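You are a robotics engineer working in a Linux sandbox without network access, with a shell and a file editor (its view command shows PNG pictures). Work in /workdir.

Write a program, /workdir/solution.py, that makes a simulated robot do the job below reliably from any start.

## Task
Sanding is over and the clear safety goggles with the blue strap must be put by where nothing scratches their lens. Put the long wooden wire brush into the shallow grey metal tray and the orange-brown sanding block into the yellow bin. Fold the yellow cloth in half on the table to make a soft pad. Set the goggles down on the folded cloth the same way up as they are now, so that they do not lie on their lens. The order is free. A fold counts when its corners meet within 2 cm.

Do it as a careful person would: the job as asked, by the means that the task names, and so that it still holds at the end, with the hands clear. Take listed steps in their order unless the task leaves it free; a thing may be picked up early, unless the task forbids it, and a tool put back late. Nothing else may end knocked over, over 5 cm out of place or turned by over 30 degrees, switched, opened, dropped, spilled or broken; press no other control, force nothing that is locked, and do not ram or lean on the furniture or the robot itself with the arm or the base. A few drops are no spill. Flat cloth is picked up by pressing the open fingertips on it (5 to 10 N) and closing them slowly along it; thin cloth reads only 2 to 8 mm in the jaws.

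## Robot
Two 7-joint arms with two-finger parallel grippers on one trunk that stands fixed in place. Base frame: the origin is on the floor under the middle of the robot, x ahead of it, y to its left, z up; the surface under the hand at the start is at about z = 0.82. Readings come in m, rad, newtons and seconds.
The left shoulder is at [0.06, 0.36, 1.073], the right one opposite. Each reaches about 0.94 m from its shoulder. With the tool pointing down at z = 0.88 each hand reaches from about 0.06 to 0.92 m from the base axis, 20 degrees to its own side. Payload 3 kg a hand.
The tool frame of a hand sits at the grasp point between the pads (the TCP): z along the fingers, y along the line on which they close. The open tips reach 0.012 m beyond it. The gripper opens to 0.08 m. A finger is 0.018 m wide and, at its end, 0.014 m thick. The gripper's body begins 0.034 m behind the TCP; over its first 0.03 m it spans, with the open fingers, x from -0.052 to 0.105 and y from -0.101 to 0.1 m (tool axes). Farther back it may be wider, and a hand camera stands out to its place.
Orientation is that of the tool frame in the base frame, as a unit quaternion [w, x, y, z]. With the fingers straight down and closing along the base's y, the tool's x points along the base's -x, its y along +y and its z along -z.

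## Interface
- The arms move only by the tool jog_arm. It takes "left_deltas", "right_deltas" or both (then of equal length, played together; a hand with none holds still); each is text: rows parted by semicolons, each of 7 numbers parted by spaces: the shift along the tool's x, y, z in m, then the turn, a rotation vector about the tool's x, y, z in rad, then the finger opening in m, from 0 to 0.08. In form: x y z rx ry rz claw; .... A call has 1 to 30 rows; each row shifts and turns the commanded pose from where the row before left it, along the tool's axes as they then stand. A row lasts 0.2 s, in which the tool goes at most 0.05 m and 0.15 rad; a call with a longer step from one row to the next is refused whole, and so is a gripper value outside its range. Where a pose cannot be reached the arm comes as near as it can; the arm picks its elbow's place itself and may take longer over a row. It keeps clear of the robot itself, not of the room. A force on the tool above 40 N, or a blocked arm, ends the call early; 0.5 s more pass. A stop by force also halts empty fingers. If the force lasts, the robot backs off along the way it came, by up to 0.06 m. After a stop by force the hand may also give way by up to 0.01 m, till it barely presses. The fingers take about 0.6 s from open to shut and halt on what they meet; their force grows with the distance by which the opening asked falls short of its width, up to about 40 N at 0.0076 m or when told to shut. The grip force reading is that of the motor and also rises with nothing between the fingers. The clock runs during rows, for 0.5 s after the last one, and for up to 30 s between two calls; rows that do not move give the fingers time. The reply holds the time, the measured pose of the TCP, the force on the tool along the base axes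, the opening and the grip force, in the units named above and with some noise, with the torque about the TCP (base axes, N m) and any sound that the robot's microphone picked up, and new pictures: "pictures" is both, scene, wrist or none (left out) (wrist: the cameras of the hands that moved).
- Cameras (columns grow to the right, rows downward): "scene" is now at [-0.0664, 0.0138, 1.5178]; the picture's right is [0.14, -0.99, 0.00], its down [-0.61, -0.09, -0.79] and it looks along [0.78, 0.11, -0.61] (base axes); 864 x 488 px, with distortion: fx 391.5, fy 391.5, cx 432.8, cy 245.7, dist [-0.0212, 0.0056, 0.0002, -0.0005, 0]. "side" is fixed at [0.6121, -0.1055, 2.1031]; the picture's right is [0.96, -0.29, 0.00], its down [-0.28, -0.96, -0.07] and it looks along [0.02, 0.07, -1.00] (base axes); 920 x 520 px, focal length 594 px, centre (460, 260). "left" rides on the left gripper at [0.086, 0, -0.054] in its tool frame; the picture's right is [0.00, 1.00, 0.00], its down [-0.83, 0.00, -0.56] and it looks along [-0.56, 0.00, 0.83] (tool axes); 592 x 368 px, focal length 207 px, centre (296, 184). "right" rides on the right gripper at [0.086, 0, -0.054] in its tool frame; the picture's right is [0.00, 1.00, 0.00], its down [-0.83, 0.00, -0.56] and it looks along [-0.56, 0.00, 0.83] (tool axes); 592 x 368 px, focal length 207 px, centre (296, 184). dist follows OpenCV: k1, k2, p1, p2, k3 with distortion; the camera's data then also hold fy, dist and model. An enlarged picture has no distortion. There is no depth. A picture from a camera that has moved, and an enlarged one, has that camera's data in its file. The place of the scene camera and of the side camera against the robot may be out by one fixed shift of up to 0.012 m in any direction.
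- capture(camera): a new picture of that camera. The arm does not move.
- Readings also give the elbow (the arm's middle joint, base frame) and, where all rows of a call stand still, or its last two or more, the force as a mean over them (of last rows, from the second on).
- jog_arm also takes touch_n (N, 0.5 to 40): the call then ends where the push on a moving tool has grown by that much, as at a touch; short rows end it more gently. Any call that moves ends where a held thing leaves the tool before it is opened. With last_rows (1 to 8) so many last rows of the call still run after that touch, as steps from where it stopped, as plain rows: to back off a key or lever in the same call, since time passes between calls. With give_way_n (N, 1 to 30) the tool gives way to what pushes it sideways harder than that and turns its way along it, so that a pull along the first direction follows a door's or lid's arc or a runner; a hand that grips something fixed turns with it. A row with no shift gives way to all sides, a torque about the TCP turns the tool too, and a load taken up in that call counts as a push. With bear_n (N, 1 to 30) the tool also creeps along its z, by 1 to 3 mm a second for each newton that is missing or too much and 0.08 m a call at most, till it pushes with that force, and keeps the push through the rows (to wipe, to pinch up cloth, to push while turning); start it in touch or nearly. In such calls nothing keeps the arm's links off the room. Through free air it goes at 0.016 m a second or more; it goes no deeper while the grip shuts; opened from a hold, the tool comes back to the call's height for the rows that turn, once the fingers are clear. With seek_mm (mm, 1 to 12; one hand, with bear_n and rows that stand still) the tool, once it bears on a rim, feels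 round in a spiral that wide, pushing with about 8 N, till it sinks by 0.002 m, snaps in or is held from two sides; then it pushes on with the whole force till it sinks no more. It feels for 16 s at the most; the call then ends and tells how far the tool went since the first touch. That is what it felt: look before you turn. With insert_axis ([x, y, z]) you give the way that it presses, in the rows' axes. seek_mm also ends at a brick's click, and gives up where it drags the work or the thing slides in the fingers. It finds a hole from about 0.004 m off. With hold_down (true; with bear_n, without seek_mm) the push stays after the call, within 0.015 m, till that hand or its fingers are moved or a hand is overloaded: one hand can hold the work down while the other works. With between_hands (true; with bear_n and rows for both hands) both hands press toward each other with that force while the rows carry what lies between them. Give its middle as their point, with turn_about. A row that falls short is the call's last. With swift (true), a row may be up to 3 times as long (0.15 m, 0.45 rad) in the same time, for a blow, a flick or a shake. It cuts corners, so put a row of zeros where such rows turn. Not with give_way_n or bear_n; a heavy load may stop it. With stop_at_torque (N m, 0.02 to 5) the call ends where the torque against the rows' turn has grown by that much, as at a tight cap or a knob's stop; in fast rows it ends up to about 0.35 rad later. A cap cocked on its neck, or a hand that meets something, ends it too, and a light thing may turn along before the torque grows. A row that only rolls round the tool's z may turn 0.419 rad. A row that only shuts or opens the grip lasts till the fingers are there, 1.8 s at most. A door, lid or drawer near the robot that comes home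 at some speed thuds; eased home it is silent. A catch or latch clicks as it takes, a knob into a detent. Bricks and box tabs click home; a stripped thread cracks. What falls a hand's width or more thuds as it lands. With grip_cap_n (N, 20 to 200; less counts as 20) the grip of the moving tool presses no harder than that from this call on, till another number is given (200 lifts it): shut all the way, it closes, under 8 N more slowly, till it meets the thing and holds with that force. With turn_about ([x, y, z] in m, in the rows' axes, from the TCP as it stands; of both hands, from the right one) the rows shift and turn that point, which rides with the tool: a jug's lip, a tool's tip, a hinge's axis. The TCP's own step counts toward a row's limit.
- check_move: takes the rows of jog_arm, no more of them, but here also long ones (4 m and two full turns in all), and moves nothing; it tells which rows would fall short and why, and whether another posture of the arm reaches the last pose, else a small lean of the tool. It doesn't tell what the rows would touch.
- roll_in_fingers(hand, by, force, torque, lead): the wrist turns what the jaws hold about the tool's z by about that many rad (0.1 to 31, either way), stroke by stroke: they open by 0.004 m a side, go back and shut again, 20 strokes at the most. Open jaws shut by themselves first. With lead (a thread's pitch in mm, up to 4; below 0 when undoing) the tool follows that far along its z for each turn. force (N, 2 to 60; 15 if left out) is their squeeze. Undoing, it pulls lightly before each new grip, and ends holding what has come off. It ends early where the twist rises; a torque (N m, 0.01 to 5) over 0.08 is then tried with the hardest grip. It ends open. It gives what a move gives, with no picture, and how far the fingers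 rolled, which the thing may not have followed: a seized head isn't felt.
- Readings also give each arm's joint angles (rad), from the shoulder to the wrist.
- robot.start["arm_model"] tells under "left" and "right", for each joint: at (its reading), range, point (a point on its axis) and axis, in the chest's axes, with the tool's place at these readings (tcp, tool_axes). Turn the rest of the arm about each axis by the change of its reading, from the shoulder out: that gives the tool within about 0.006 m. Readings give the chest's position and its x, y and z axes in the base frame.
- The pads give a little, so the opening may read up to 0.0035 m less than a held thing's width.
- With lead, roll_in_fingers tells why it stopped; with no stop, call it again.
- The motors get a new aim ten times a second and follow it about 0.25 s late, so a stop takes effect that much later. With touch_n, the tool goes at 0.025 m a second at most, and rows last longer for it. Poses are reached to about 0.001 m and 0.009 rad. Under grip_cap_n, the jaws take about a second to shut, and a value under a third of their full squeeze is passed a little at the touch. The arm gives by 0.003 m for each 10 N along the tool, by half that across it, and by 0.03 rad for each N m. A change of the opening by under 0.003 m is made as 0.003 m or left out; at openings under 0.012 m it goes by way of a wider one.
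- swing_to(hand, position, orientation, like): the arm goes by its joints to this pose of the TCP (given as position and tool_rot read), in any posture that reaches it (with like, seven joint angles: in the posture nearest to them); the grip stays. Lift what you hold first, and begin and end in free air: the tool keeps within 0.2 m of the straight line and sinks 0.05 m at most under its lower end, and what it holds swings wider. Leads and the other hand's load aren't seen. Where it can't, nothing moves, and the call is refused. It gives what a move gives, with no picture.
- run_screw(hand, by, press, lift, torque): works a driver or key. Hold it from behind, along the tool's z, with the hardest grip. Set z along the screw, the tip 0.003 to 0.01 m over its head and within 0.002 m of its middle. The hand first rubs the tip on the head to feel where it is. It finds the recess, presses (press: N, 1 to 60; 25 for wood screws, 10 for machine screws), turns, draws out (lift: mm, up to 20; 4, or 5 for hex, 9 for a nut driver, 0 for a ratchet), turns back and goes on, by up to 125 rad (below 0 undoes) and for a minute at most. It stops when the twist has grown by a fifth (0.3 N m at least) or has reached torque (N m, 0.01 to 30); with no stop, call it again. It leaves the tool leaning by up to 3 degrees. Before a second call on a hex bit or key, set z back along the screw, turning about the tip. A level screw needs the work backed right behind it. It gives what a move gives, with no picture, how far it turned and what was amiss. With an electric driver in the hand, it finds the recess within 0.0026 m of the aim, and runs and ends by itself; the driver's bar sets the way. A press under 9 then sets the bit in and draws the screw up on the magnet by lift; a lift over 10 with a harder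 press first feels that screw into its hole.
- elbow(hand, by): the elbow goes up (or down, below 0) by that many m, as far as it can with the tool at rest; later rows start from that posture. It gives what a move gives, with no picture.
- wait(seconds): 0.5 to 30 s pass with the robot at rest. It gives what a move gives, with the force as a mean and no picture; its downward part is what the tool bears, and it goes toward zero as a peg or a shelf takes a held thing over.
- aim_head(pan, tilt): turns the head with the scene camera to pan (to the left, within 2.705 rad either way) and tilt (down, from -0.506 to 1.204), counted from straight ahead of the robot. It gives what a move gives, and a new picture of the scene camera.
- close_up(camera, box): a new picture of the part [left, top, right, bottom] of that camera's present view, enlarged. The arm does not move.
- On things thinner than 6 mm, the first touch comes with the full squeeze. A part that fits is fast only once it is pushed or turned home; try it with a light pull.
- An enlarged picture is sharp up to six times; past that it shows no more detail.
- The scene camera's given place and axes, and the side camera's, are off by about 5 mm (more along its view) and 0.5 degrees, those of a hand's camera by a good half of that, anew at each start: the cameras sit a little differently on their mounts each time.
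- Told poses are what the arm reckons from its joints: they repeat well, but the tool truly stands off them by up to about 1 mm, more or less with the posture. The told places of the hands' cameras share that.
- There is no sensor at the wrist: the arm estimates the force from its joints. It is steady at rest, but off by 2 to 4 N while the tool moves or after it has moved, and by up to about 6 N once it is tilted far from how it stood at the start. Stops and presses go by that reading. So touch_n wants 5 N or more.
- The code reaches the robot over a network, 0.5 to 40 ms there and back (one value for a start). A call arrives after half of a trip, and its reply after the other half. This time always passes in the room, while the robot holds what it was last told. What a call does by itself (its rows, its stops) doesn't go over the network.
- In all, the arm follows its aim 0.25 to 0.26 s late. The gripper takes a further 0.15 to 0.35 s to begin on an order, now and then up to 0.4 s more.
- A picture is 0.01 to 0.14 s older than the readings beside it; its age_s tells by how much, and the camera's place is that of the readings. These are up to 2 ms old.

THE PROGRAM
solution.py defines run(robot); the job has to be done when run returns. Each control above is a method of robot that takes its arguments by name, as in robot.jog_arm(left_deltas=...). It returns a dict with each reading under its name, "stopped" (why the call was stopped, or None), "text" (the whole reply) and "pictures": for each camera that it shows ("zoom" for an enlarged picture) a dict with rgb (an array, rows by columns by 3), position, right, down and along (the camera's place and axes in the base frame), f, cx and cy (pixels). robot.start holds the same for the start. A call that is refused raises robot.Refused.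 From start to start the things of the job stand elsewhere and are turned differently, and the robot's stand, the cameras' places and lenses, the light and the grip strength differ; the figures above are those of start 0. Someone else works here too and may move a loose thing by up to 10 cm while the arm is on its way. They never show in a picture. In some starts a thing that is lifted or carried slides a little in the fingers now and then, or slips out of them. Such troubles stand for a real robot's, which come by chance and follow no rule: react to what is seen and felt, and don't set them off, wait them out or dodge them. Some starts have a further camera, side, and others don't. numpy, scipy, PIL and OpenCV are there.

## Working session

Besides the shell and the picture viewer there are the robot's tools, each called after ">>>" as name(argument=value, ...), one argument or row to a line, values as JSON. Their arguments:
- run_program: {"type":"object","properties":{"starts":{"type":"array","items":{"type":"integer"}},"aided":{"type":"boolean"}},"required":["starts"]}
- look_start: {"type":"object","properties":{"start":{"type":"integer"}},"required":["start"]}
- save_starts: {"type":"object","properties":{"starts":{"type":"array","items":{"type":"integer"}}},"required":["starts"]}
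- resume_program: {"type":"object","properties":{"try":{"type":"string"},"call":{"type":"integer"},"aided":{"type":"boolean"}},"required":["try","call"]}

Start 0 reads:
t: 0.0
left_position: [0.5073, 0.3271, 1.1793]
left_tool_rot: [0.001, -0.002, 1.0, 0.003]
left_ft_force: [0.0, 0.0, 0.0]
left_torque: [0.0, 0.0, 0.0]
left_grip_width: 0.08
left_gripper_force: 0.0
left_joint angles: [-0.023, -0.356, 0.084, 2.168, 0.024, 1.328, 0.056]
left_elbow: [0.0271, 0.352, 1.3981]
right_position: [0.5289, -0.1109, 1.1962]
right_tool_rot: [0.0, 0.0, 1.0, 0.0]
right_ft_force: [0.0, 0.0, 0.0]
right_torque: [0.0, 0.0, 0.0]
right_grip_width: 0.08
right_gripper_force: 0.0
right_joint angles: [0.394, -0.101, 0.089, 1.864, 0.009, 1.379, 0.482]
right_elbow: [0.103, -0.3339, 1.396]
chest position: [-0.0, -0.0001, 1.0729]
chest axes: [[1.0, 0.0, 0.0], [0.0, 1.0, 0.0], [0.0, 0.0, 1.0]]
head pan, tilt: [0.141, 0.661]
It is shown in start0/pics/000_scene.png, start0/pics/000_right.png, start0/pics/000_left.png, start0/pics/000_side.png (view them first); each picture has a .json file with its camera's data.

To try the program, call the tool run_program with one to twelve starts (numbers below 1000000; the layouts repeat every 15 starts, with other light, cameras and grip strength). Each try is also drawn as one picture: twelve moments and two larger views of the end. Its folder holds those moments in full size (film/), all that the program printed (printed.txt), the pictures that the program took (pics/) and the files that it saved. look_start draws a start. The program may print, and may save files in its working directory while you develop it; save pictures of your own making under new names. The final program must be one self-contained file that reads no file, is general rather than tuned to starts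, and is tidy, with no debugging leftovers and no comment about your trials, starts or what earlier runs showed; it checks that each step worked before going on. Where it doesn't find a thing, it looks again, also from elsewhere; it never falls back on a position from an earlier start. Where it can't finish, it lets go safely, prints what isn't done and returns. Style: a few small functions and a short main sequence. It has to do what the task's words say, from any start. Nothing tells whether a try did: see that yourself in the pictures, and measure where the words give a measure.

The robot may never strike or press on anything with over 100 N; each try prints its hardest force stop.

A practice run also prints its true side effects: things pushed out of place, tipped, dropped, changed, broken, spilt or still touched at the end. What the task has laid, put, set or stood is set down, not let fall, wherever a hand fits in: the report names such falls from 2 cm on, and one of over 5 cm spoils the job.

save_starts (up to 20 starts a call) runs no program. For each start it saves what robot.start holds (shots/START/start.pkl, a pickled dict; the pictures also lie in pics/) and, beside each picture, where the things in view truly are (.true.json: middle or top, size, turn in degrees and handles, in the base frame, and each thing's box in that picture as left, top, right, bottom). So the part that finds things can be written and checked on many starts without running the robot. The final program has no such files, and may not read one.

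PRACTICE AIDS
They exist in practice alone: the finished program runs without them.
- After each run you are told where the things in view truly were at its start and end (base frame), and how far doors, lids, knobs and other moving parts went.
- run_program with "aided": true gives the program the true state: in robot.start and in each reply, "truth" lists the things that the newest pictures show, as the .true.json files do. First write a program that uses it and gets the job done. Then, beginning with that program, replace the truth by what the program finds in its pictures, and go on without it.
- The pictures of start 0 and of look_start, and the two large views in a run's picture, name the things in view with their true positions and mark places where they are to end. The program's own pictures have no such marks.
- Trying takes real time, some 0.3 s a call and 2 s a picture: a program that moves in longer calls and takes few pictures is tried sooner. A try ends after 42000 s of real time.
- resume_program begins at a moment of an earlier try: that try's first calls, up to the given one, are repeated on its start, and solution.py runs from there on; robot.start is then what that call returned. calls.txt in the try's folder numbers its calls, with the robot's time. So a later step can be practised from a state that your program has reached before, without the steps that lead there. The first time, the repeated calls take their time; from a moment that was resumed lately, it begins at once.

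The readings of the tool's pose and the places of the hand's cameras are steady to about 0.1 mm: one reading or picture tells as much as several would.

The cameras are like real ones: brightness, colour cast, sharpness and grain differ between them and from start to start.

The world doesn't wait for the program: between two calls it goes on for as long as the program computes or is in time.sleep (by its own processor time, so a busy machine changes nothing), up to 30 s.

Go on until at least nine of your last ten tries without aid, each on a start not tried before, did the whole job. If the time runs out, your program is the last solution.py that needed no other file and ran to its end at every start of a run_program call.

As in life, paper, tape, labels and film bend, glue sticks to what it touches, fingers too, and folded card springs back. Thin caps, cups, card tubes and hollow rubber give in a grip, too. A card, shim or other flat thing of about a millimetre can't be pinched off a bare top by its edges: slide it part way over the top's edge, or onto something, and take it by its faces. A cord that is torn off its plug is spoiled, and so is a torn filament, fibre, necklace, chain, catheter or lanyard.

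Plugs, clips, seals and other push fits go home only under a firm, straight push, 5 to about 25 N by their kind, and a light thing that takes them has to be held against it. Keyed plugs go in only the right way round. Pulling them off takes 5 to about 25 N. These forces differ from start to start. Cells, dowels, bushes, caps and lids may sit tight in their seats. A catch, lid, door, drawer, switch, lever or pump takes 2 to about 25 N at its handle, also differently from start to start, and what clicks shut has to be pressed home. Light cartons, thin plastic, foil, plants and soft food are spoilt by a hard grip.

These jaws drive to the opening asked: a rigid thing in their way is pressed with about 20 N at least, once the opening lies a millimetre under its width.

```bash
cd /workdir; ls -laR . | head -50; cat start0/pics/*.json; nproc; free -g; python3 -V; python3 -c "import cv2, scipy, numpy; print(cv2.__version__, scipy.__version__, numpy.__version__)"; pip list 2>/dev/null
```

```text
.:
total 16
drwxr-xr-x  4 agent agent 4096 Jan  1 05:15 .
drwxr-xr-x 22 root  root  4096 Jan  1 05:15 ..
drwxr-xr-x  2 agent agent 4096 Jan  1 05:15 pics
drwxr-xr-x  3 agent agent 4096 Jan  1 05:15 start0

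./pics:
total 8
drwxr-xr-x 2 agent agent 4096 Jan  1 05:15 .
drwxr-xr-x 4 agent agent 4096 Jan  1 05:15 ..

./start0:
total 12
drwxr-xr-x 3 agent agent 4096 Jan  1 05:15 .
drwxr-xr-x 4 agent agent 4096 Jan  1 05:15 ..
drwxr-xr-x 2 agent agent 4096 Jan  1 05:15 pics

./start0/pics:
total 1752
drwxr-xr-x 2 agent agent   4096 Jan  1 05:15 .
drwxr-xr-x 3 agent agent   4096 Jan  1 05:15 ..
-rw-r--r-- 1 agent agent    194 Jan  1  1970 000_left.json
-rw-r--r-- 1 agent agent 291999 Jan  1  1970 000_left.png
-rw-r--r-- 1 agent agent    198 Jan  1  1970 000_right.json
-rw-r--r-- 1 agent agent 276830 Jan  1  1970 000_right.png
-rw-r--r-- 1 agent agent    277 Jan  1  1970 000_scene.json
-rw-r--r-- 1 agent agent 522330 Jan  1  1970 000_scene.png
-rw-r--r-- 1 agent agent    198 Jan  1  1970 000_side.json
-rw-r--r-- 1 agent agent 669263 Jan  1  1970 000_side.png
{"position": [0.4213, 0.3261, 1.2327], "right": [-0.0064, 1.0, 0.004], "down": [0.8263, 0.0031, 0.5633], "along": [0.5633, 0.0069, -0.8263], "f": 206.9, "cx": 296.0, "cy": 184.0, "age_s": 0.042}{"position": [0.4425, -0.1112, 1.2501], "right": [-0.0008, 1.0, -0.0011], "down": [0.8274, 0.0012, 0.5617], "along": [0.5617, -0.0005, -0.8274], "f": 206.9, "cx": 296.0, "cy": 184.0, "age_s": 0.025}{"position": [-0.0664, 0.0138, 1.5178], "right": [0.1407, -0.9901, 0.0], "down": [-0.6086, -0.0865, -0.7887], "along": [0.7809, 0.111, -0.6147], "f": 391.5, "cx": 432.8, "cy": 245.7, "fy": 391.5, "dist": [-0.0212, 0.0056, 0.0002, -0.0005, 0], "model": "radial", "age_s": 0.032}{"position": [0.6121, -0.1055, 2.1031], "right": [0.9583, -0.2856, 0.0], "down": [-0.2849, -0.9557, -0.0735], "along": [0.021, 0.0705, -0.9973], "f": 593.8, "cx": 460.0, "cy": 260.0, "age_s": 0.027}2
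               total        used        free      shared  buff/cache   available
Mem:               3           0           3           0           0           3
Swap:              0           0           0
Python 3.13.15
4.12.0 1.16.1 2.3.5
```

View /workdir/start0/pics/000_scene.png

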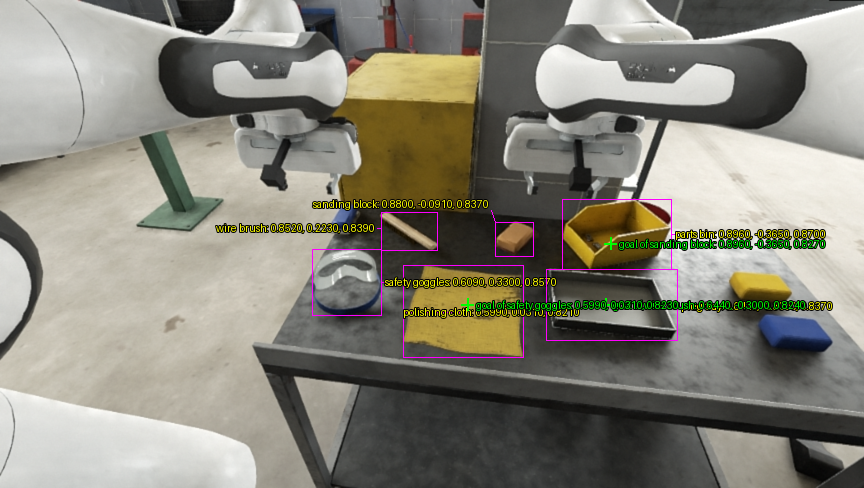

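View /workdir/start0/pics/000_right.png

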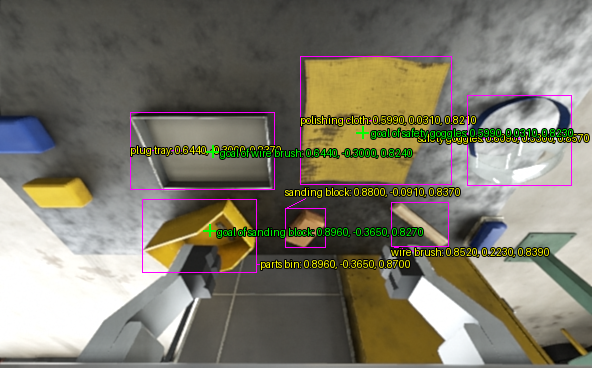

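View /workdir/start0/pics/000_left.png

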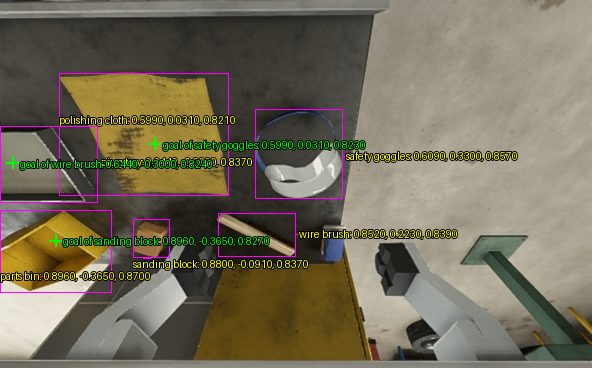

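View /workdir/start0/pics/000_side.png

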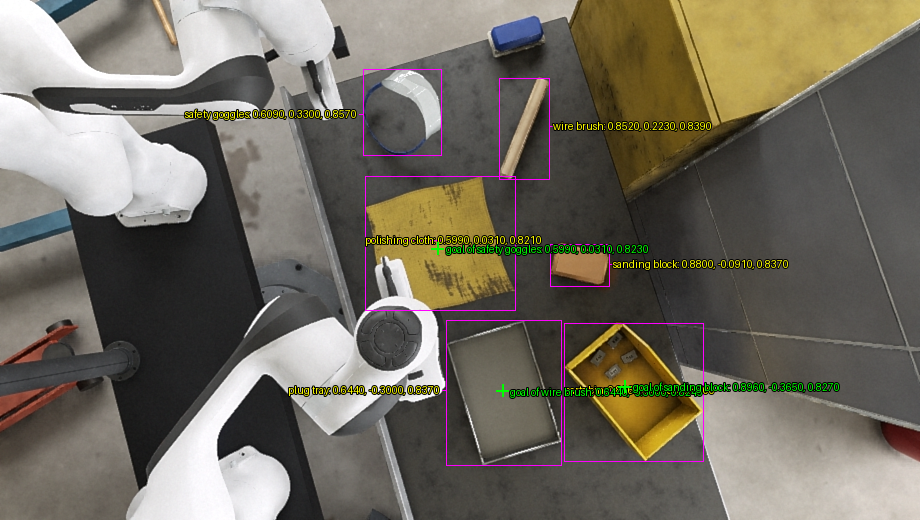

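>>> save_starts(
  starts=[0,1,2,3,4,5,6,7,8,9,10,11,12,13,14],
)

```text
shots/0: start.pkl, pics/000_scene.true.json, pics/000_right.true.json, pics/000_left.true.json, pics/000_side.true.json
shots/1: start.pkl, pics/000_scene.true.json, pics/000_right.true.json, pics/000_left.true.json, pics/000_side.true.json
shots/2: start.pkl, pics/000_scene.true.json, pics/000_right.true.json, pics/000_left.true.json, pics/000_side.true.json
shots/3: start.pkl, pics/000_scene.true.json, pics/000_right.true.json, pics/000_left.true.json, pics/000_side.true.json
shots/4: start.pkl, pics/000_scene.true.json, pics/000_right.true.json, pics/000_left.true.json, pics/000_side.true.json
shots/5: start.pkl, pics/000_scene.true.json, pics/000_right.true.json, pics/000_left.true.json, pics/000_side.true.json
shots/6: start.pkl, pics/000_scene.true.json, pics/000_right.true.json, pics/000_left.true.json, pics/000_side.true.json
shots/7: start.pkl, pics/000_scene.true.json, pics/000_right.true.json, pics/000_left.true.json, pics/000_side.true.json
shots/8: start.pkl, pics/000_scene.true.json, pics/000_right.true.json, pics/000_left.true.json, pics/000_side.true.json
shots/9: start.pkl, pics/000_scene.true.json, pics/000_right.true.json, pics/000_left.true.json, pics/000_side.true.json
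shots/10: start.pkl, pics/000_scene.true.json, pics/000_right.true.json, pics/000_left.true.json, pics/000_side.true.json
shots/11: start.pkl, pics/000_scene.true.json, pics/000_right.true.json, pics/000_left.true.json, pics/000_side.true.json
shots/12: start.pkl, pics/000_scene.true.json, pics/000_right.true.json, pics/000_left.true.json, pics/000_side.true.json
shots/13: start.pkl, pics/000_scene.true.json, pics/000_right.true.json, pics/000_left.true.json, pics/000_side.true.json
shots/14: start.pkl, pics/000_scene.true.json, pics/000_right.true.json, pics/000_left.true.json, pics/000_side.true.json
```

```bash
cd /workdir; ls shots/0 shots/0/pics; cat shots/0/pics/000_scene.true.json; echo; python3 -c "
import pickle
d=pickle.load(open('shots/0/start.pkl','rb'))
for k,v in d.items():
    if k=='pictures':
        for c,p in v.items(): print(c,{a:(b if a!='rgb' else b.shape) for a,b in p.items()})
    else: print(k,repr(v))
"
```

```text
shots/0:
pics
start.pkl

shots/0/pics:
000_left.json
000_left.png
000_left.true.json
000_right.json
000_right.png
000_right.true.json
000_scene.json
000_scene.png
000_scene.true.json
000_side.json
000_side.png
000_side.true.json
{"time_s": 0.0, "things": [{"name": "wire brush", "centre": [0.852, 0.223, 0.839], "size": [0.23, 0.028, 0.038], "yaw": 51.0, "tilt": 0, "foot_top_z": [0.82, 0.858], "box": [381, 212, 437, 250]}, {"name": "silver plug tray", "top": [0.644, -0.3, 0.824], "size": [0.238, 0.148], "yaw": 90.0}, {"name": "sanding block", "centre": [0.88, -0.091, 0.837], "size": [0.112, 0.068, 0.035], "yaw": -30.0, "tilt": 0, "foot_top_z": [0.82, 0.855], "box": [495, 222, 533, 256]}, {"name": "parts bin", "centre": [0.896, -0.365, 0.87], "size": [0.15, 0.22, 0.1], "yaw": -157.0, "tilt": 0, "foot_top_z": [0.82, 0.92], "box": [562,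 199, 671, 269]}, {"name": "polishing cloth", "centre": [0.599, 0.031, 0.821], "corners": [[0.473, 0.162, 0.821], [0.469, -0.098, 0.821], [0.732, -0.105, 0.821], [0.736, 0.155, 0.821]], "top_z": 0.821, "own_corners": [[0.732, -0.105, 0.821], [0.736, 0.155, 0.821], [0.473, 0.162, 0.821], [0.469, -0.098, 0.821]], "lies_open": 1.0, "box": [403, 265, 523, 357]}, {"name": "body repair table top", "top": [0.71, -0.2, 0.82], "size": [1.26, 0.59], "yaw": 90.0}, {"name": "safety goggles", "centre": [0.609, 0.33, 0.857], "size": [0.164, 0.159, 0.076], "yaw": 111.0, "tilt": 1, "foot_top_z": [0.819, 0.896], "box": [312, 249, 381, 315]}, {"name": "plug tray", "centre": [0.644, -0.3, 0.837], "size": [0.26, 0.17, 0.035], "yaw": 90.0, "tilt": 0, "foot_top_z": [0.82, 0.855], "box": [546, 269, 677, 340]}]}
stopped None
text 't: 0.0\nleft_position: [0.5073, 0.3271, 1.1793]\nleft_tool_rot: [0.001, -0.002, 1.0, 0.003]\nleft_ft_force: [0.0, 0.0, 0.0]\nleft_torque: [0.0, 0.0, 0.0]\nleft_grip_width: 0.08\nleft_gripper_force: 0.0\nleft_joint angles: [-0.023, -0.356, 0.084, 2.168, 0.024, 1.328, 0.056]\nleft_elbow: [0.0271, 0.352, 1.3981]\nright_position: [0.5289, -0.1109, 1.1962]\nright_tool_rot: [0.0, 0.0, 1.0, 0.0]\nright_ft_force: [0.0, 0.0, 0.0]\nright_torque: [0.0, 0.0, 0.0]\nright_grip_width: 0.08\nright_gripper_force: 0.0\nright_joint angles: [0.394, -0.101, 0.089, 1.864, 0.009, 1.379, 0.482]\nright_elbow: [0.103, -0.3339, 1.396]\nchest position: [-0.0, -0.0001, 1.0729]\nchest axes: [[1.0, 0.0, 0.0], [0.0, 1.0, 0.0], [0.0, 0.0, 1.0]]\nhead pan, tilt: [0.141, 0.661]'
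t 0.0
left_position [0.5073, 0.3271, 1.1793]
left_tool_rot [0.001, -0.002, 1.0, 0.003]
left_ft_force [0.0, 0.0, 0.0]
left_torque [0.0, 0.0, 0.0]
left_grip_width 0.08
left_gripper_force 0.0
left_joint angles [-0.023, -0.356, 0.084, 2.168, 0.024, 1.328, 0.056]
left_elbow [0.0271, 0.352, 1.3981]
right_position [0.5289, -0.1109, 1.1962]
right_tool_rot [0.0, 0.0, 1.0, 0.0]
right_ft_force [0.0, 0.0, 0.0]
right_torque [0.0, 0.0, 0.0]
right_grip_width 0.08
right_gripper_force 0.0
right_joint angles [0.394, -0.101, 0.089, 1.864, 0.009, 1.379, 0.482]
right_elbow [0.103, -0.3339, 1.396]
chest position [-0.0, -0.0001, 1.0729]
chest axes [[1.0, 0.0, 0.0], [0.0, 1.0, 0.0], [0.0, 0.0, 1.0]]
head pan, tilt [0.141, 0.661]
scene {'position': array([-0.0664,  0.0138,  1.5178]), 'right': array([ 0.1407, -0.9901,  0.    ]), 'down': array([-0.6086, -0.0865, -0.7887]), 'along': array([ 0.7809,  0.111 , -0.6147]), 'f': 391.5, 'cx': 432.8, 'cy': 245.7, 'fy': 391.5, 'dist': array([-0.0212,  0.0056,  0.0002, -0.0005,  0.    ]), 'model': 'radial', 'age_s': 0.032, 'rgb': (488, 864, 3)}
right {'position': array([ 0.4425, -0.1112,  1.2501]), 'right': array([-8.0e-04,  1.0e+00, -1.1e-03]), 'down': array([0.8274, 0.0012, 0.5617]), 'along': array([ 5.617e-01, -5.000e-04, -8.274e-01]), 'f': 206.9, 'cx': 296.0, 'cy': 184.0, 'age_s': 0.025, 'rgb': (368, 592, 3)}
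left {'position': array([0.4213, 0.3261, 1.2327]), 'right': array([-0.0064,  1.    ,  0.004 ]), 'down': array([0.8263, 0.0031, 0.5633]), 'along': array([ 0.5633,  0.0069, -0.8263]), 'f': 206.9, 'cx': 296.0, 'cy': 184.0, 'age_s': 0.042, 'rgb': (368, 592, 3)}
side {'position': array([ 0.6121, -0.1055,  2.1031]), 'right': array([ 0.9583, -0.2856,  0.    ]), 'down': array([-0.2849, -0.9557, -0.0735]), 'along': array([ 0.021 ,  0.0705, -0.9973]), 'f': 593.8, 'cx': 460.0, 'cy': 260.0, 'age_s': 0.027, 'rgb': (520, 920, 3)}
arm_model {'left': {'at': [-0.02269, -0.35657, 0.08395, 2.1677, 0.02513, 1.32802, 0.05568], 'range': [[-2.86234, 2.86234], [-1.72788, 1.72788], [-2.86234, 2.86234], [0.10472, 3.03687], [-2.86234, 2.86234], [-0.57596, 3.12414], [-3.64774, 2.07694]], 'point': [[0.06, 0.36, 0.0], [0.06, 0.36, 0.0], [-0.0503, 0.3575, 0.2961], [0.0269, 0.3523, 0.3248], [0.4189, 0.3307, 0.3131], [0.4189, 0.3307, 0.3131], [0.507, 0.3268, 0.2062]], 'axis': [[0.0, 0.0, -1.0], [-0.0226, 0.9997, 0.0], [0.349, 0.0079, -0.9371], [0.0561, 0.998, 0.0293], [-0.9699, 0.0475, 0.239], [0.0501, 0.9987, 0.0049], [-0.0016, -0.0048, 1.0]], 'slides': [False, False, False, False, False, False, False], 'tcp': [0.5071, 0.3272, 0.1062], 'tool_axes': [[-1.0, -0.0056, -0.0017], [-0.0056, 1.0, 0.0048], [0.0016, 0.0048, -1.0]]}, 'right': {'at': [0.39427, -0.10123, 0.08901, 1.86419, 0.00908, 1.37898, 0.48136], 'range': [[-2.86234, 2.86234], [-1.72788, 1.72788], [-2.86234, 2.86234], [0.10472, 3.03687], [-2.86234, 2.86234], [-0.57596, 3.12414], [-3.64774, 2.07694]], 'point': [[0.06, -0.36, 0.0], [0.06, -0.36, 0.0], [0.0305, -0.3723, 0.3144], [0.1032, -0.3341, 0.3227], [0.451, -0.1517, 0.3301], [0.451, -0.1517, 0.3301], [0.5289, -0.111, 0.2231]], 'axis': [[0.0, 0.0, 1.0], [-0.3842, 0.9232, 0.0], [-0.0933, -0.0388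, 0.9949], [-0.4643, 0.8856, -0.009], [0.8701, 0.4542, -0.1915], [-0.4628, 0.8865, -0.0001], [-0.0006, -0.0004, -1.0]], 'slides': [False, False, False, False, False, False, False], 'tcp': [0.5288, -0.111, 0.1231], 'tool_axes': [[-1.0, 0.0001, 0.0006], [0.0001, 1.0, -0.0004], [-0.0006, -0.0004, -1.0]]}}
```

```bash
cd /workdir; mkdir -p dev; cat > dev/summ.py <<'E'
import json,pickle,glob,sys
import numpy as np, cv2
ss=[int(a) for a in sys.argv[1:]] or range(15)
for s in ss:
    d=pickle.load(open(f'shots/{s}/start.pkl','rb'))
    things={}
    for f in glob.glob(f'shots/{s}/pics/*.true.json'):
        for t in json.load(open(f))['things']: things[t['name']]=t
    print('==',s,d['left_position'],d['right_position'],d['head pan, tilt'],d['chest position'],list(d['pictures']), d['pictures']['scene']['position'],d['pictures']['scene']['f'],d['pictures']['left']['f'],d['pictures']['left']['rgb'].shape,d['pictures']['scene']['rgb'].shape)
    for n in sorted(things):
        t=things[n]; print('   ',n,{k:v for k,v in t.items() if k not in('name','box','own_corners','lies_open','tilt')})
E
python3 dev/summ.py
python3 - <<'E'
import pickle,numpy as np,cv2
for cam,name in(('scene','sc'),('side','sd')):
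  for part,rng in enumerate((range(0,8),range(8,16))):
    ims=[]
    for s in rng:
        try: im=pickle.load(open(f'shots/{s}/start.pkl','rb'))['pictures'][cam]['rgb']
        except: im=np.zeros((488,864,3),np.uint8)
        im=cv2.resize(im,(864,488)); cv2.putText(im,str(s),(10,40),0,1.2,(255,0,0),3); ims.append(im)
    m=np.vstack([np.hstack(ims[i:i+2]) for i in range(0,8,2)])
    cv2.imwrite(f'dev/{name}{part}.jpg',m[...,::-1])
E
```

```text
== 0 [0.5073, 0.3271, 1.1793] [0.5289, -0.1109, 1.1962] [0.141, 0.661] [-0.0, -0.0001, 1.0729] ['scene', 'right', 'left', 'side'] [-0.0664  0.0138  1.5178] 391.5 206.9 (368, 592, 3) (488, 864, 3)
    body repair table top {'top': [0.71, -0.2, 0.82], 'size': [1.26, 0.59], 'yaw': 90.0}
    parts bin {'centre': [0.896, -0.365, 0.87], 'size': [0.15, 0.22, 0.1], 'yaw': -157.0, 'foot_top_z': [0.82, 0.92]}
    plug tray {'centre': [0.644, -0.3, 0.837], 'size': [0.26, 0.17, 0.035], 'yaw': 90.0, 'foot_top_z': [0.82, 0.855]}
    polishing cloth {'centre': [0.599, 0.031, 0.821], 'corners': [[0.473, 0.162, 0.821], [0.469, -0.098, 0.821], [0.732, -0.105, 0.821], [0.736, 0.155, 0.821]], 'top_z': 0.821}
    safety goggles {'centre': [0.609, 0.33, 0.857], 'size': [0.164, 0.159, 0.076], 'yaw': 111.0, 'foot_top_z': [0.819, 0.896]}
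    sanding block {'centre': [0.88, -0.091, 0.837], 'size': [0.112, 0.068, 0.035], 'yaw': -30.0, 'foot_top_z': [0.82, 0.855]}
    silver plug tray {'top': [0.644, -0.3, 0.824], 'size': [0.238, 0.148], 'yaw': 90.0}
    wire brush {'centre': [0.852, 0.223, 0.839], 'size': [0.23, 0.028, 0.038], 'yaw': 51.0, 'foot_top_z': [0.82, 0.858]}
== 1 [0.4446, 0.3196, 1.151] [0.643, -0.1293, 1.1374] [0.241, 0.588] [0.0, -0.0001, 1.0731] ['scene', 'right', 'left', 'side'] [-0.0653  0.0242  1.5252] 328.3 206.9 (368, 592, 3) (488, 864, 3)
    body repair table top {'top': [0.71, -0.2, 0.82], 'size': [1.26, 0.59], 'yaw': 90.0}
    parts bin {'centre': [0.888, -0.324, 0.87], 'size': [0.15, 0.22, 0.1], 'yaw': 28.0, 'foot_top_z': [0.82, 0.92]}
    plug tray {'centre': [0.665, -0.3, 0.837], 'size': [0.26, 0.17, 0.035], 'yaw': 90.0, 'foot_top_z': [0.82, 0.855]}
    polishing cloth {'centre': [0.599, 0.032, 0.821], 'corners': [[0.473, 0.163, 0.821], [0.469, -0.098, 0.821], [0.732, -0.105, 0.821], [0.736, 0.156, 0.821]], 'top_z': 0.821}
    safety goggles {'centre': [0.661, 0.373, 0.857], 'size': [0.164, 0.159, 0.076], 'yaw': -26.0, 'foot_top_z': [0.819, 0.896]}
    sanding block {'centre': [0.83, 0.042, 0.837], 'size': [0.112, 0.068, 0.035], 'yaw': 47.0, 'foot_top_z': [0.82, 0.855]}
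    silver plug tray {'top': [0.665, -0.3, 0.824], 'size': [0.238, 0.148], 'yaw': 90.0}
    wire brush {'centre': [0.892, 0.23, 0.839], 'size': [0.23, 0.028, 0.038], 'yaw': -37.0, 'foot_top_z': [0.82, 0.858]}
== 2 [0.5906, 0.1776, 1.1424] [0.5836, -0.3152, 1.1685] [-0.066, 0.866] [0.0, -0.0, 1.0729] ['scene', 'right', 'left', 'side'] [-0.0768 -0.0058  1.4988] 391.8 206.9 (368, 592, 3) (488, 864, 3)
    body repair table top {'top': [0.61, -0.3, 0.82], 'size': [1.26, 0.59], 'yaw': 90.0}
    felt pad {'centre': [0.8, 0.33, 0.84], 'size': [0.12, 0.06, 0.04], 'yaw': -180.0, 'foot_top_z': [0.82, 0.86]}
    parts bin {'centre': [0.756, -0.341, 0.87], 'size': [0.15, 0.22, 0.1], 'yaw': -137.0, 'foot_top_z': [0.82, 0.92]}
    plug tray {'centre': [0.527, -0.4, 0.837], 'size': [0.26, 0.17, 0.035], 'yaw': 90.0, 'foot_top_z': [0.82, 0.855]}
    polishing cloth {'centre': [0.499, -0.069, 0.821], 'corners': [[0.373, 0.062, 0.821], [0.369, -0.198, 0.821], [0.632, -0.205, 0.821], [0.636, 0.055, 0.821]], 'top_z': 0.821}
    safety goggles {'centre': [0.538, 0.246, 0.857], 'size': [0.164, 0.159, 0.076], 'yaw': -113.0, 'foot_top_z': [0.819, 0.896]}
    sanding block {'centre': [0.744, -0.091, 0.837], 'size': [0.112, 0.068, 0.035], 'yaw': 70.0, 'foot_top_z': [0.82, 0.855]}
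    silver plug tray {'top': [0.527, -0.4, 0.824], 'size': [0.238, 0.148], 'yaw': 90.0}
    wheel weight {'centre': [0.762, -0.28, 0.827], 'size': [0.033, 0.019, 0.006], 'yaw': -148.0, 'foot_top_z': [0.824, 0.83]}
    wire brush {'centre': [0.834, 0.076, 0.839], 'size': [0.23, 0.028, 0.038], 'yaw': -35.0, 'foot_top_z': [0.82, 0.858]}
== 3 [0.5587, 0.3136, 1.2349] [0.6142, -0.1611, 1.1579] [0.293, 0.822] [0.0001, -0.0, 1.0729] ['scene', 'right', 'left', 'side'] [-0.0777  0.0261  1.5027] 351.6 206.9 (368, 592, 3) (488, 864, 3)
    body repair table top {'top': [0.66, -0.15, 0.82], 'size': [1.26, 0.59], 'yaw': 90.0}
    parts bin {'centre': [0.784, -0.283, 0.87], 'size': [0.15, 0.22, 0.1], 'yaw': -79.0, 'foot_top_z': [0.82, 0.92]}
    plug tray {'centre': [0.5, -0.275, 0.837], 'size': [0.26, 0.17, 0.035], 'yaw': 90.0, 'foot_top_z': [0.82, 0.855]}
    polishing cloth {'centre': [0.549, 0.082, 0.821], 'corners': [[0.423, 0.213, 0.821], [0.419, -0.048, 0.821], [0.682, -0.055, 0.821], [0.686, 0.206, 0.821]], 'top_z': 0.821}
    safety goggles {'centre': [0.533, 0.397, 0.857], 'size': [0.164, 0.159, 0.076], 'yaw': 134.0, 'foot_top_z': [0.819, 0.896]}
    sanding block {'centre': [0.871, -0.073, 0.837], 'size': [0.112, 0.068, 0.035], 'yaw': 163.0, 'foot_top_z': [0.82, 0.855]}
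    silver plug tray {'top': [0.5, -0.275, 0.824], 'size': [0.238, 0.148], 'yaw': 90.0}
    wheel weight {'centre': [0.747, -0.29, 0.827], 'size': [0.033, 0.019, 0.006], 'yaw': -78.0, 'foot_top_z': [0.824, 0.83]}
    wire brush {'centre': [0.829, 0.208, 0.839], 'size': [0.23, 0.028, 0.038], 'yaw': 75.0, 'foot_top_z': [0.82, 0.858]}
== 4 [0.5227, 0.3925, 1.1955] [0.564, -0.1482, 1.1813] [-0.03, 0.831] [0.0002, 0.0001, 1.0728] ['scene', 'right', 'left', 'side'] [-0.0744 -0.0027  1.5019] 330.4 206.9 (368, 592, 3) (488, 864, 3)
    body repair table top {'top': [0.66, -0.15, 0.82], 'size': [1.26, 0.59], 'yaw': 90.0}
    parts bin {'centre': [0.828, -0.401, 0.87], 'size': [0.15, 0.22, 0.1], 'yaw': -20.0, 'foot_top_z': [0.82, 0.92]}
    plug tray {'centre': [0.617, -0.25, 0.837], 'size': [0.26, 0.17, 0.035], 'yaw': 90.0, 'foot_top_z': [0.82, 0.855]}
    polishing cloth {'centre': [0.549, 0.082, 0.821], 'corners': [[0.423, 0.213, 0.821], [0.419, -0.048, 0.821], [0.682, -0.055, 0.821], [0.686, 0.206, 0.821]], 'top_z': 0.821}
    safety goggles {'centre': [0.459, 0.414, 0.857], 'size': [0.164, 0.159, 0.076], 'yaw': -143.0, 'foot_top_z': [0.819, 0.896]}
    sanding block {'centre': [0.762, 0.037, 0.837], 'size': [0.112, 0.068, 0.035], 'yaw': 141.0, 'foot_top_z': [0.82, 0.855]}
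    silver plug tray {'top': [0.617, -0.25, 0.824], 'size': [0.238, 0.148], 'yaw': 90.0}
    wire brush {'centre': [0.853, 0.219, 0.839], 'size': [0.23, 0.028, 0.038], 'yaw': 27.0, 'foot_top_z': [0.82, 0.858]}
== 5 [0.5414, 0.2979, 1.1387] [0.5207, -0.1632, 1.1394] [0.068, 0.829] [0.0, 0.0001, 1.0729] ['scene', 'right', 'left', 'side'] [-0.0745  0.0061  1.5021] 394.8 206.9 (368, 592, 3) (488, 864, 3)
    body repair table top {'top': [0.66, -0.15, 0.82], 'size': [1.26, 0.59], 'yaw': 90.0}
    parts bin {'centre': [0.766, -0.483, 0.87], 'size': [0.15, 0.22, 0.1], 'yaw': -84.0, 'foot_top_z': [0.82, 0.92]}
    plug tray {'centre': [0.57, -0.25, 0.837], 'size': [0.26, 0.17, 0.035], 'yaw': 90.0, 'foot_top_z': [0.82, 0.855]}
    polishing cloth {'centre': [0.549, 0.081, 0.821], 'corners': [[0.423, 0.212, 0.821], [0.419, -0.048, 0.821], [0.682, -0.055, 0.821], [0.686, 0.205, 0.821]], 'top_z': 0.821}
    safety goggles {'centre': [0.455, 0.379, 0.857], 'size': [0.164, 0.159, 0.076], 'yaw': 147.0, 'foot_top_z': [0.819, 0.896]}
    sanding block {'centre': [0.775, 0.046, 0.837], 'size': [0.112, 0.068, 0.035], 'yaw': -51.0, 'foot_top_z': [0.82, 0.855]}
    silver plug tray {'top': [0.57, -0.25, 0.824], 'size': [0.238, 0.148], 'yaw': 90.0}
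    wheel weight {'centre': [0.675, -0.446, 0.827], 'size': [0.033, 0.019, 0.006], 'yaw': -73.0, 'foot_top_z': [0.824, 0.83]}
    wire brush {'centre': [0.815, 0.205, 0.839], 'size': [0.23, 0.028, 0.038], 'yaw': 26.0, 'foot_top_z': [0.82, 0.858]}
== 6 [0.5342, 0.2387, 1.217] [0.5288, -0.1266, 1.2048] [0.244, 0.628] [0.0, 0.0001, 1.073] ['scene', 'right', 'left', 'side'] [-0.0669  0.0242  1.5211] 336.4 206.9 (368, 592, 3) (488, 864, 3)
    body repair table top {'top': [0.71, -0.2, 0.82], 'size': [1.26, 0.59], 'yaw': 90.0}
    parts bin {'centre': [0.827, -0.309, 0.87], 'size': [0.15, 0.22, 0.1], 'yaw': 41.0, 'foot_top_z': [0.82, 0.92]}
    plug tray {'centre': [0.596, -0.3, 0.837], 'size': [0.26, 0.17, 0.035], 'yaw': 90.0, 'foot_top_z': [0.82, 0.855]}
    polishing cloth {'centre': [0.599, 0.031, 0.821], 'corners': [[0.473, 0.162, 0.821], [0.469, -0.098, 0.821], [0.732, -0.105, 0.821], [0.736, 0.155, 0.821]], 'top_z': 0.821}
    safety goggles {'centre': [0.51, 0.365, 0.857], 'size': [0.164, 0.159, 0.076], 'yaw': 17.0, 'foot_top_z': [0.819, 0.896]}
    sanding block {'centre': [0.813, 0.016, 0.837], 'size': [0.112, 0.068, 0.035], 'yaw': -146.0, 'foot_top_z': [0.82, 0.855]}
    silver plug tray {'top': [0.596, -0.3, 0.824], 'size': [0.238, 0.148], 'yaw': 90.0}
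    wire brush {'centre': [0.933, 0.143, 0.839], 'size': [0.23, 0.028, 0.038], 'yaw': -175.0, 'foot_top_z': [0.82, 0.858]}
== 7 [0.5124, 0.2948, 1.1669] [0.5852, -0.1215, 1.2218] [-0.063, 0.757] [0.0, 0.0, 1.073] ['scene', 'right', 'left', 'side'] [-0.0703 -0.0059  1.5087] 346.1 206.9 (368, 592, 3) (488, 864, 3)
    body repair table top {'top': [0.61, -0.1, 0.82], 'size': [1.26, 0.59], 'yaw': 90.0}
    parts bin {'centre': [0.829, -0.351, 0.87], 'size': [0.15, 0.22, 0.1], 'yaw': 69.0, 'foot_top_z': [0.82, 0.92]}
    plug tray {'centre': [0.45, -0.246, 0.837], 'size': [0.26, 0.17, 0.035], 'yaw': 90.0, 'foot_top_z': [0.82, 0.855]}
    polishing cloth {'centre': [0.499, 0.132, 0.821], 'corners': [[0.373, 0.263, 0.821], [0.369, 0.002, 0.821], [0.632, -0.005, 0.821], [0.636, 0.256, 0.821]], 'top_z': 0.821}
    safety goggles {'centre': [0.503, 0.469, 0.857], 'size': [0.164, 0.159, 0.076], 'yaw': -156.0, 'foot_top_z': [0.819, 0.896]}
    sanding block {'centre': [0.618, -0.112, 0.837], 'size': [0.112, 0.068, 0.035], 'yaw': 77.0, 'foot_top_z': [0.82, 0.855]}
    silver plug tray {'top': [0.45, -0.246, 0.824], 'size': [0.238, 0.148], 'yaw': 90.0}
    wire brush {'centre': [0.741, 0.141, 0.839], 'size': [0.23, 0.028, 0.038], 'yaw': -73.0, 'foot_top_z': [0.82, 0.858]}
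== 8 [0.4215, 0.3393, 1.2355] [0.5326, -0.1208, 1.1685] [-0.093, 0.771] [-0.0, -0.0001, 1.0731] ['scene', 'right', 'left', 'side'] [-0.0713 -0.0085  1.5073] 414.4 206.9 (368, 592, 3) (488, 864, 3)
    body repair table top {'top': [0.61, -0.1, 0.82], 'size': [1.26, 0.59], 'yaw': 90.0}
    parts bin {'centre': [0.784, -0.284, 0.87], 'size': [0.15, 0.22, 0.1], 'yaw': -177.0, 'foot_top_z': [0.82, 0.92]}
    plug tray {'centre': [0.581, -0.2, 0.837], 'size': [0.26, 0.17, 0.035], 'yaw': 90.0, 'foot_top_z': [0.82, 0.855]}
    polishing cloth {'centre': [0.499, 0.131, 0.821], 'corners': [[0.373, 0.262, 0.821], [0.369, 0.002, 0.821], [0.632, -0.005, 0.821], [0.636, 0.255, 0.821]], 'top_z': 0.821}
    safety goggles {'centre': [0.595, 0.431, 0.857], 'size': [0.164, 0.159, 0.076], 'yaw': -178.0, 'foot_top_z': [0.819, 0.896]}
    sanding block {'centre': [0.743, -0.036, 0.837], 'size': [0.112, 0.068, 0.035], 'yaw': -134.0, 'foot_top_z': [0.82, 0.855]}
    silver plug tray {'top': [0.581, -0.2, 0.824], 'size': [0.238, 0.148], 'yaw': 90.0}
    wheel weight {'centre': [0.781, -0.246, 0.827], 'size': [0.033, 0.019, 0.006], 'yaw': -176.0, 'foot_top_z': [0.824, 0.83]}
    wire brush {'centre': [0.737, 0.155, 0.839], 'size': [0.23, 0.028, 0.038], 'yaw': -39.0, 'foot_top_z': [0.82, 0.858]}
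== 9 [0.459, 0.3088, 1.1514] [0.6649, -0.1021, 1.1796] [0.183, 0.927] [-0.0002, -0.0002, 1.0732] ['scene', 'right', 'left', 'side'] [-0.082   0.0153  1.4936] 312.5 206.9 (368, 592, 3) (488, 864, 3)
    body repair table top {'top': [0.61, -0.15, 0.82], 'size': [1.26, 0.59], 'yaw': 90.0}
    parts bin {'centre': [0.796, -0.286, 0.87], 'size': [0.15, 0.22, 0.1], 'yaw': -7.0, 'foot_top_z': [0.82, 0.92]}
    plug tray {'centre': [0.571, -0.25, 0.837], 'size': [0.26, 0.17, 0.035], 'yaw': 90.0, 'foot_top_z': [0.82, 0.855]}
    polishing cloth {'centre': [0.499, 0.081, 0.821], 'corners': [[0.373, 0.212, 0.821], [0.369, -0.048, 0.821], [0.632, -0.055, 0.821], [0.636, 0.205, 0.821]], 'top_z': 0.821}
    safety goggles {'centre': [0.582, 0.337, 0.857], 'size': [0.164, 0.159, 0.076], 'yaw': 168.0, 'foot_top_z': [0.819, 0.896]}
    sanding block {'centre': [0.789, 0.005, 0.837], 'size': [0.112, 0.068, 0.035], 'yaw': 106.0, 'foot_top_z': [0.82, 0.855]}
    silver plug tray {'top': [0.571, -0.25, 0.824], 'size': [0.238, 0.148], 'yaw': 90.0}
    wheel weight {'centre': [0.739, -0.366, 0.827], 'size': [0.033, 0.019, 0.006], 'yaw': 4.0, 'foot_top_z': [0.824, 0.83]}
    wire brush {'centre': [0.825, 0.185, 0.839], 'size': [0.23, 0.028, 0.038], 'yaw': -8.0, 'foot_top_z': [0.82, 0.858]}
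== 10 [0.5858, 0.3644, 1.1876] [0.592, -0.1016, 1.1539] [-0.112, 0.768] [-0.0001, -0.0001, 1.0731] ['scene', 'right', 'left', 'side'] [-0.0714 -0.0105  1.5076] 389.8 206.9 (368, 592, 3) (488, 864, 3)
    body repair table top {'top': [0.61, -0.1, 0.82], 'size': [1.26, 0.59], 'yaw': 90.0}
    felt pad {'centre': [0.8, 0.53, 0.84], 'size': [0.12, 0.06, 0.04], 'yaw': -180.0, 'foot_top_z': [0.82, 0.86]}
    parts bin {'centre': [0.826, -0.421, 0.87], 'size': [0.15, 0.22, 0.1], 'yaw': -3.0, 'foot_top_z': [0.82, 0.92]}
    plug tray {'centre': [0.45, -0.234, 0.837], 'size': [0.26, 0.17, 0.035], 'yaw': 90.0, 'foot_top_z': [0.82, 0.855]}
    polishing cloth {'centre': [0.499, 0.132, 0.821], 'corners': [[0.373, 0.263, 0.821], [0.369, 0.002, 0.821], [0.632, -0.005, 0.821], [0.636, 0.256, 0.821]], 'top_z': 0.821}
    safety goggles {'centre': [0.52, 0.484, 0.857], 'size': [0.164, 0.159, 0.076], 'yaw': -177.0, 'foot_top_z': [0.819, 0.896]}
    sanding block {'centre': [0.656, -0.23, 0.837], 'size': [0.112, 0.068, 0.035], 'yaw': 134.0, 'foot_top_z': [0.82, 0.855]}
    silver plug tray {'top': [0.45, -0.234, 0.824], 'size': [0.238, 0.148], 'yaw': 90.0}
    wire brush {'centre': [0.708, 0.034, 0.839], 'size': [0.23, 0.028, 0.038], 'yaw': 92.0, 'foot_top_z': [0.82, 0.858]}
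== 11 [0.5022, 0.1901, 1.2192] [0.4824, -0.1988, 1.1527] [0.101, 0.752] [-0.0001, -0.0002, 1.073] ['scene', 'right', 'left', 'side'] [-0.0703  0.0095  1.5092] 373.4 206.9 (368, 592, 3) (488, 864, 3)
    body repair table top {'top': [0.71, -0.3, 0.82], 'size': [1.26, 0.59], 'yaw': 90.0}
    parts bin {'centre': [0.898, -0.417, 0.87], 'size': [0.15, 0.22, 0.1], 'yaw': 92.0, 'foot_top_z': [0.82, 0.92]}
    plug tray {'centre': [0.686, -0.4, 0.837], 'size': [0.26, 0.17, 0.035], 'yaw': 90.0, 'foot_top_z': [0.82, 0.855]}
    polishing cloth {'centre': [0.599, -0.068, 0.821], 'corners': [[0.473, 0.063, 0.821], [0.469, -0.198, 0.821], [0.732, -0.205, 0.821], [0.736, 0.056, 0.821]], 'top_z': 0.821}
    safety goggles {'centre': [0.64, 0.264, 0.857], 'size': [0.164, 0.159, 0.076], 'yaw': -12.0, 'foot_top_z': [0.819, 0.896]}
    sanding block {'centre': [0.926, -0.196, 0.837], 'size': [0.112, 0.068, 0.035], 'yaw': -177.0, 'foot_top_z': [0.82, 0.855]}
    silver plug tray {'top': [0.686, -0.4, 0.824], 'size': [0.238, 0.148], 'yaw': 90.0}
    wire brush {'centre': [0.891, 0.02, 0.839], 'size': [0.23, 0.028, 0.038], 'yaw': -163.0, 'foot_top_z': [0.82, 0.858]}
== 12 [0.5233, 0.3825, 1.1942] [0.5845, -0.1239, 1.2411] [-0.162, 0.696] [0.0001, -0.0001, 1.0731] ['scene', 'right', 'left', 'side'] [-0.0682 -0.0158  1.5145] 299.8 206.9 (368, 592, 3) (488, 864, 3)
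    body repair table top {'top': [0.61, -0.1, 0.82], 'size': [1.26, 0.59], 'yaw': 90.0}
    parts bin {'centre': [0.731, -0.334, 0.87], 'size': [0.15, 0.22, 0.1], 'yaw': -113.0, 'foot_top_z': [0.82, 0.92]}
    plug tray {'centre': [0.5, -0.2, 0.837], 'size': [0.26, 0.17, 0.035], 'yaw': 90.0, 'foot_top_z': [0.82, 0.855]}
    polishing cloth {'centre': [0.499, 0.132, 0.821], 'corners': [[0.373, 0.263, 0.821], [0.369, 0.002, 0.821], [0.632, -0.005, 0.821], [0.636, 0.256, 0.821]], 'top_z': 0.821}
    safety goggles {'centre': [0.518, 0.402, 0.857], 'size': [0.164, 0.159, 0.076], 'yaw': 141.0, 'foot_top_z': [0.819, 0.896]}
    sanding block {'centre': [0.774, 0.001, 0.837], 'size': [0.112, 0.068, 0.035], 'yaw': -120.0, 'foot_top_z': [0.82, 0.855]}
    silver plug tray {'top': [0.5, -0.2, 0.824], 'size': [0.238, 0.148], 'yaw': 90.0}
    wheel weight {'centre': [0.67, -0.257, 0.827], 'size': [0.033, 0.019, 0.006], 'yaw': -103.0, 'foot_top_z': [0.824, 0.83]}
    wire brush {'centre': [0.869, 0.199, 0.839], 'size': [0.23, 0.028, 0.038], 'yaw': 98.0, 'foot_top_z': [0.82, 0.858]}
== 13 [0.5308, 0.251, 1.2038] [0.6081, -0.2968, 1.1464] [-0.058, 0.782] [-0.0003, 0.0, 1.0729] ['scene', 'right', 'left', 'side'] [-0.0717 -0.0054  1.5064] 365.9 206.9 (368, 592, 3) (488, 864, 3)
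    body repair table top {'top': [0.66, -0.25, 0.82], 'size': [1.26, 0.59], 'yaw': 90.0}
    parts bin {'centre': [0.88, -0.427, 0.87], 'size': [0.15, 0.22, 0.1], 'yaw': 75.0, 'foot_top_z': [0.82, 0.92]}
    plug tray {'centre': [0.5, -0.394, 0.837], 'size': [0.26, 0.17, 0.035], 'yaw': 90.0, 'foot_top_z': [0.82, 0.855]}
    polishing cloth {'centre': [0.549, -0.018, 0.821], 'corners': [[0.423, 0.113, 0.821], [0.419, -0.148, 0.821], [0.682, -0.155, 0.821], [0.686, 0.106, 0.821]], 'top_z': 0.821}
    safety goggles {'centre': [0.556, 0.281, 0.857], 'size': [0.164, 0.159, 0.076], 'yaw': 139.0, 'foot_top_z': [0.819, 0.896]}
    sanding block {'centre': [0.908, -0.081, 0.837], 'size': [0.112, 0.068, 0.035], 'yaw': -57.0, 'foot_top_z': [0.82, 0.855]}
    silver plug tray {'top': [0.5, -0.394, 0.824], 'size': [0.238, 0.148], 'yaw': 90.0}
    wire brush {'centre': [0.868, 0.239, 0.839], 'size': [0.23, 0.028, 0.038], 'yaw': -14.0, 'foot_top_z': [0.82, 0.858]}
== 14 [0.6107, 0.3142, 1.1999] [0.6042, -0.1815, 1.1835] [-0.208, 0.77] [0.0002, 0.0001, 1.0729] ['scene', 'right', 'left', 'side'] [-0.0729 -0.0192  1.5074] 338.3 206.9 (368, 592, 3) (488, 864, 3)
    body repair table top {'top': [0.66, -0.25, 0.82], 'size': [1.26, 0.59], 'yaw': 90.0}
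    felt pad {'centre': [0.85, 0.38, 0.84], 'size': [0.12, 0.06, 0.04], 'yaw': -180.0, 'foot_top_z': [0.82, 0.86]}
    parts bin {'centre': [0.829, -0.418, 0.87], 'size': [0.15, 0.22, 0.1], 'yaw': 156.0, 'foot_top_z': [0.82, 0.92]}
    plug tray {'centre': [0.559, -0.35, 0.837], 'size': [0.26, 0.17, 0.035], 'yaw': 90.0, 'foot_top_z': [0.82, 0.855]}
    polishing cloth {'centre': [0.549, -0.018, 0.821], 'corners': [[0.423, 0.113, 0.821], [0.419, -0.148, 0.821], [0.682, -0.155, 0.821], [0.686, 0.106, 0.821]], 'top_z': 0.821}
    safety goggles {'centre': [0.521, 0.272, 0.857], 'size': [0.164, 0.159, 0.076], 'yaw': -148.0, 'foot_top_z': [0.819, 0.896]}
    sanding block {'centre': [0.741, -0.166, 0.837], 'size': [0.112, 0.068, 0.035], 'yaw': -83.0, 'foot_top_z': [0.82, 0.855]}
    silver plug tray {'top': [0.559, -0.35, 0.824], 'size': [0.238, 0.148], 'yaw': 90.0}
    wire brush {'centre': [0.892, 0.08, 0.839], 'size': [0.23, 0.028, 0.038], 'yaw': -159.0, 'foot_top_z': [0.82, 0.858]}
```

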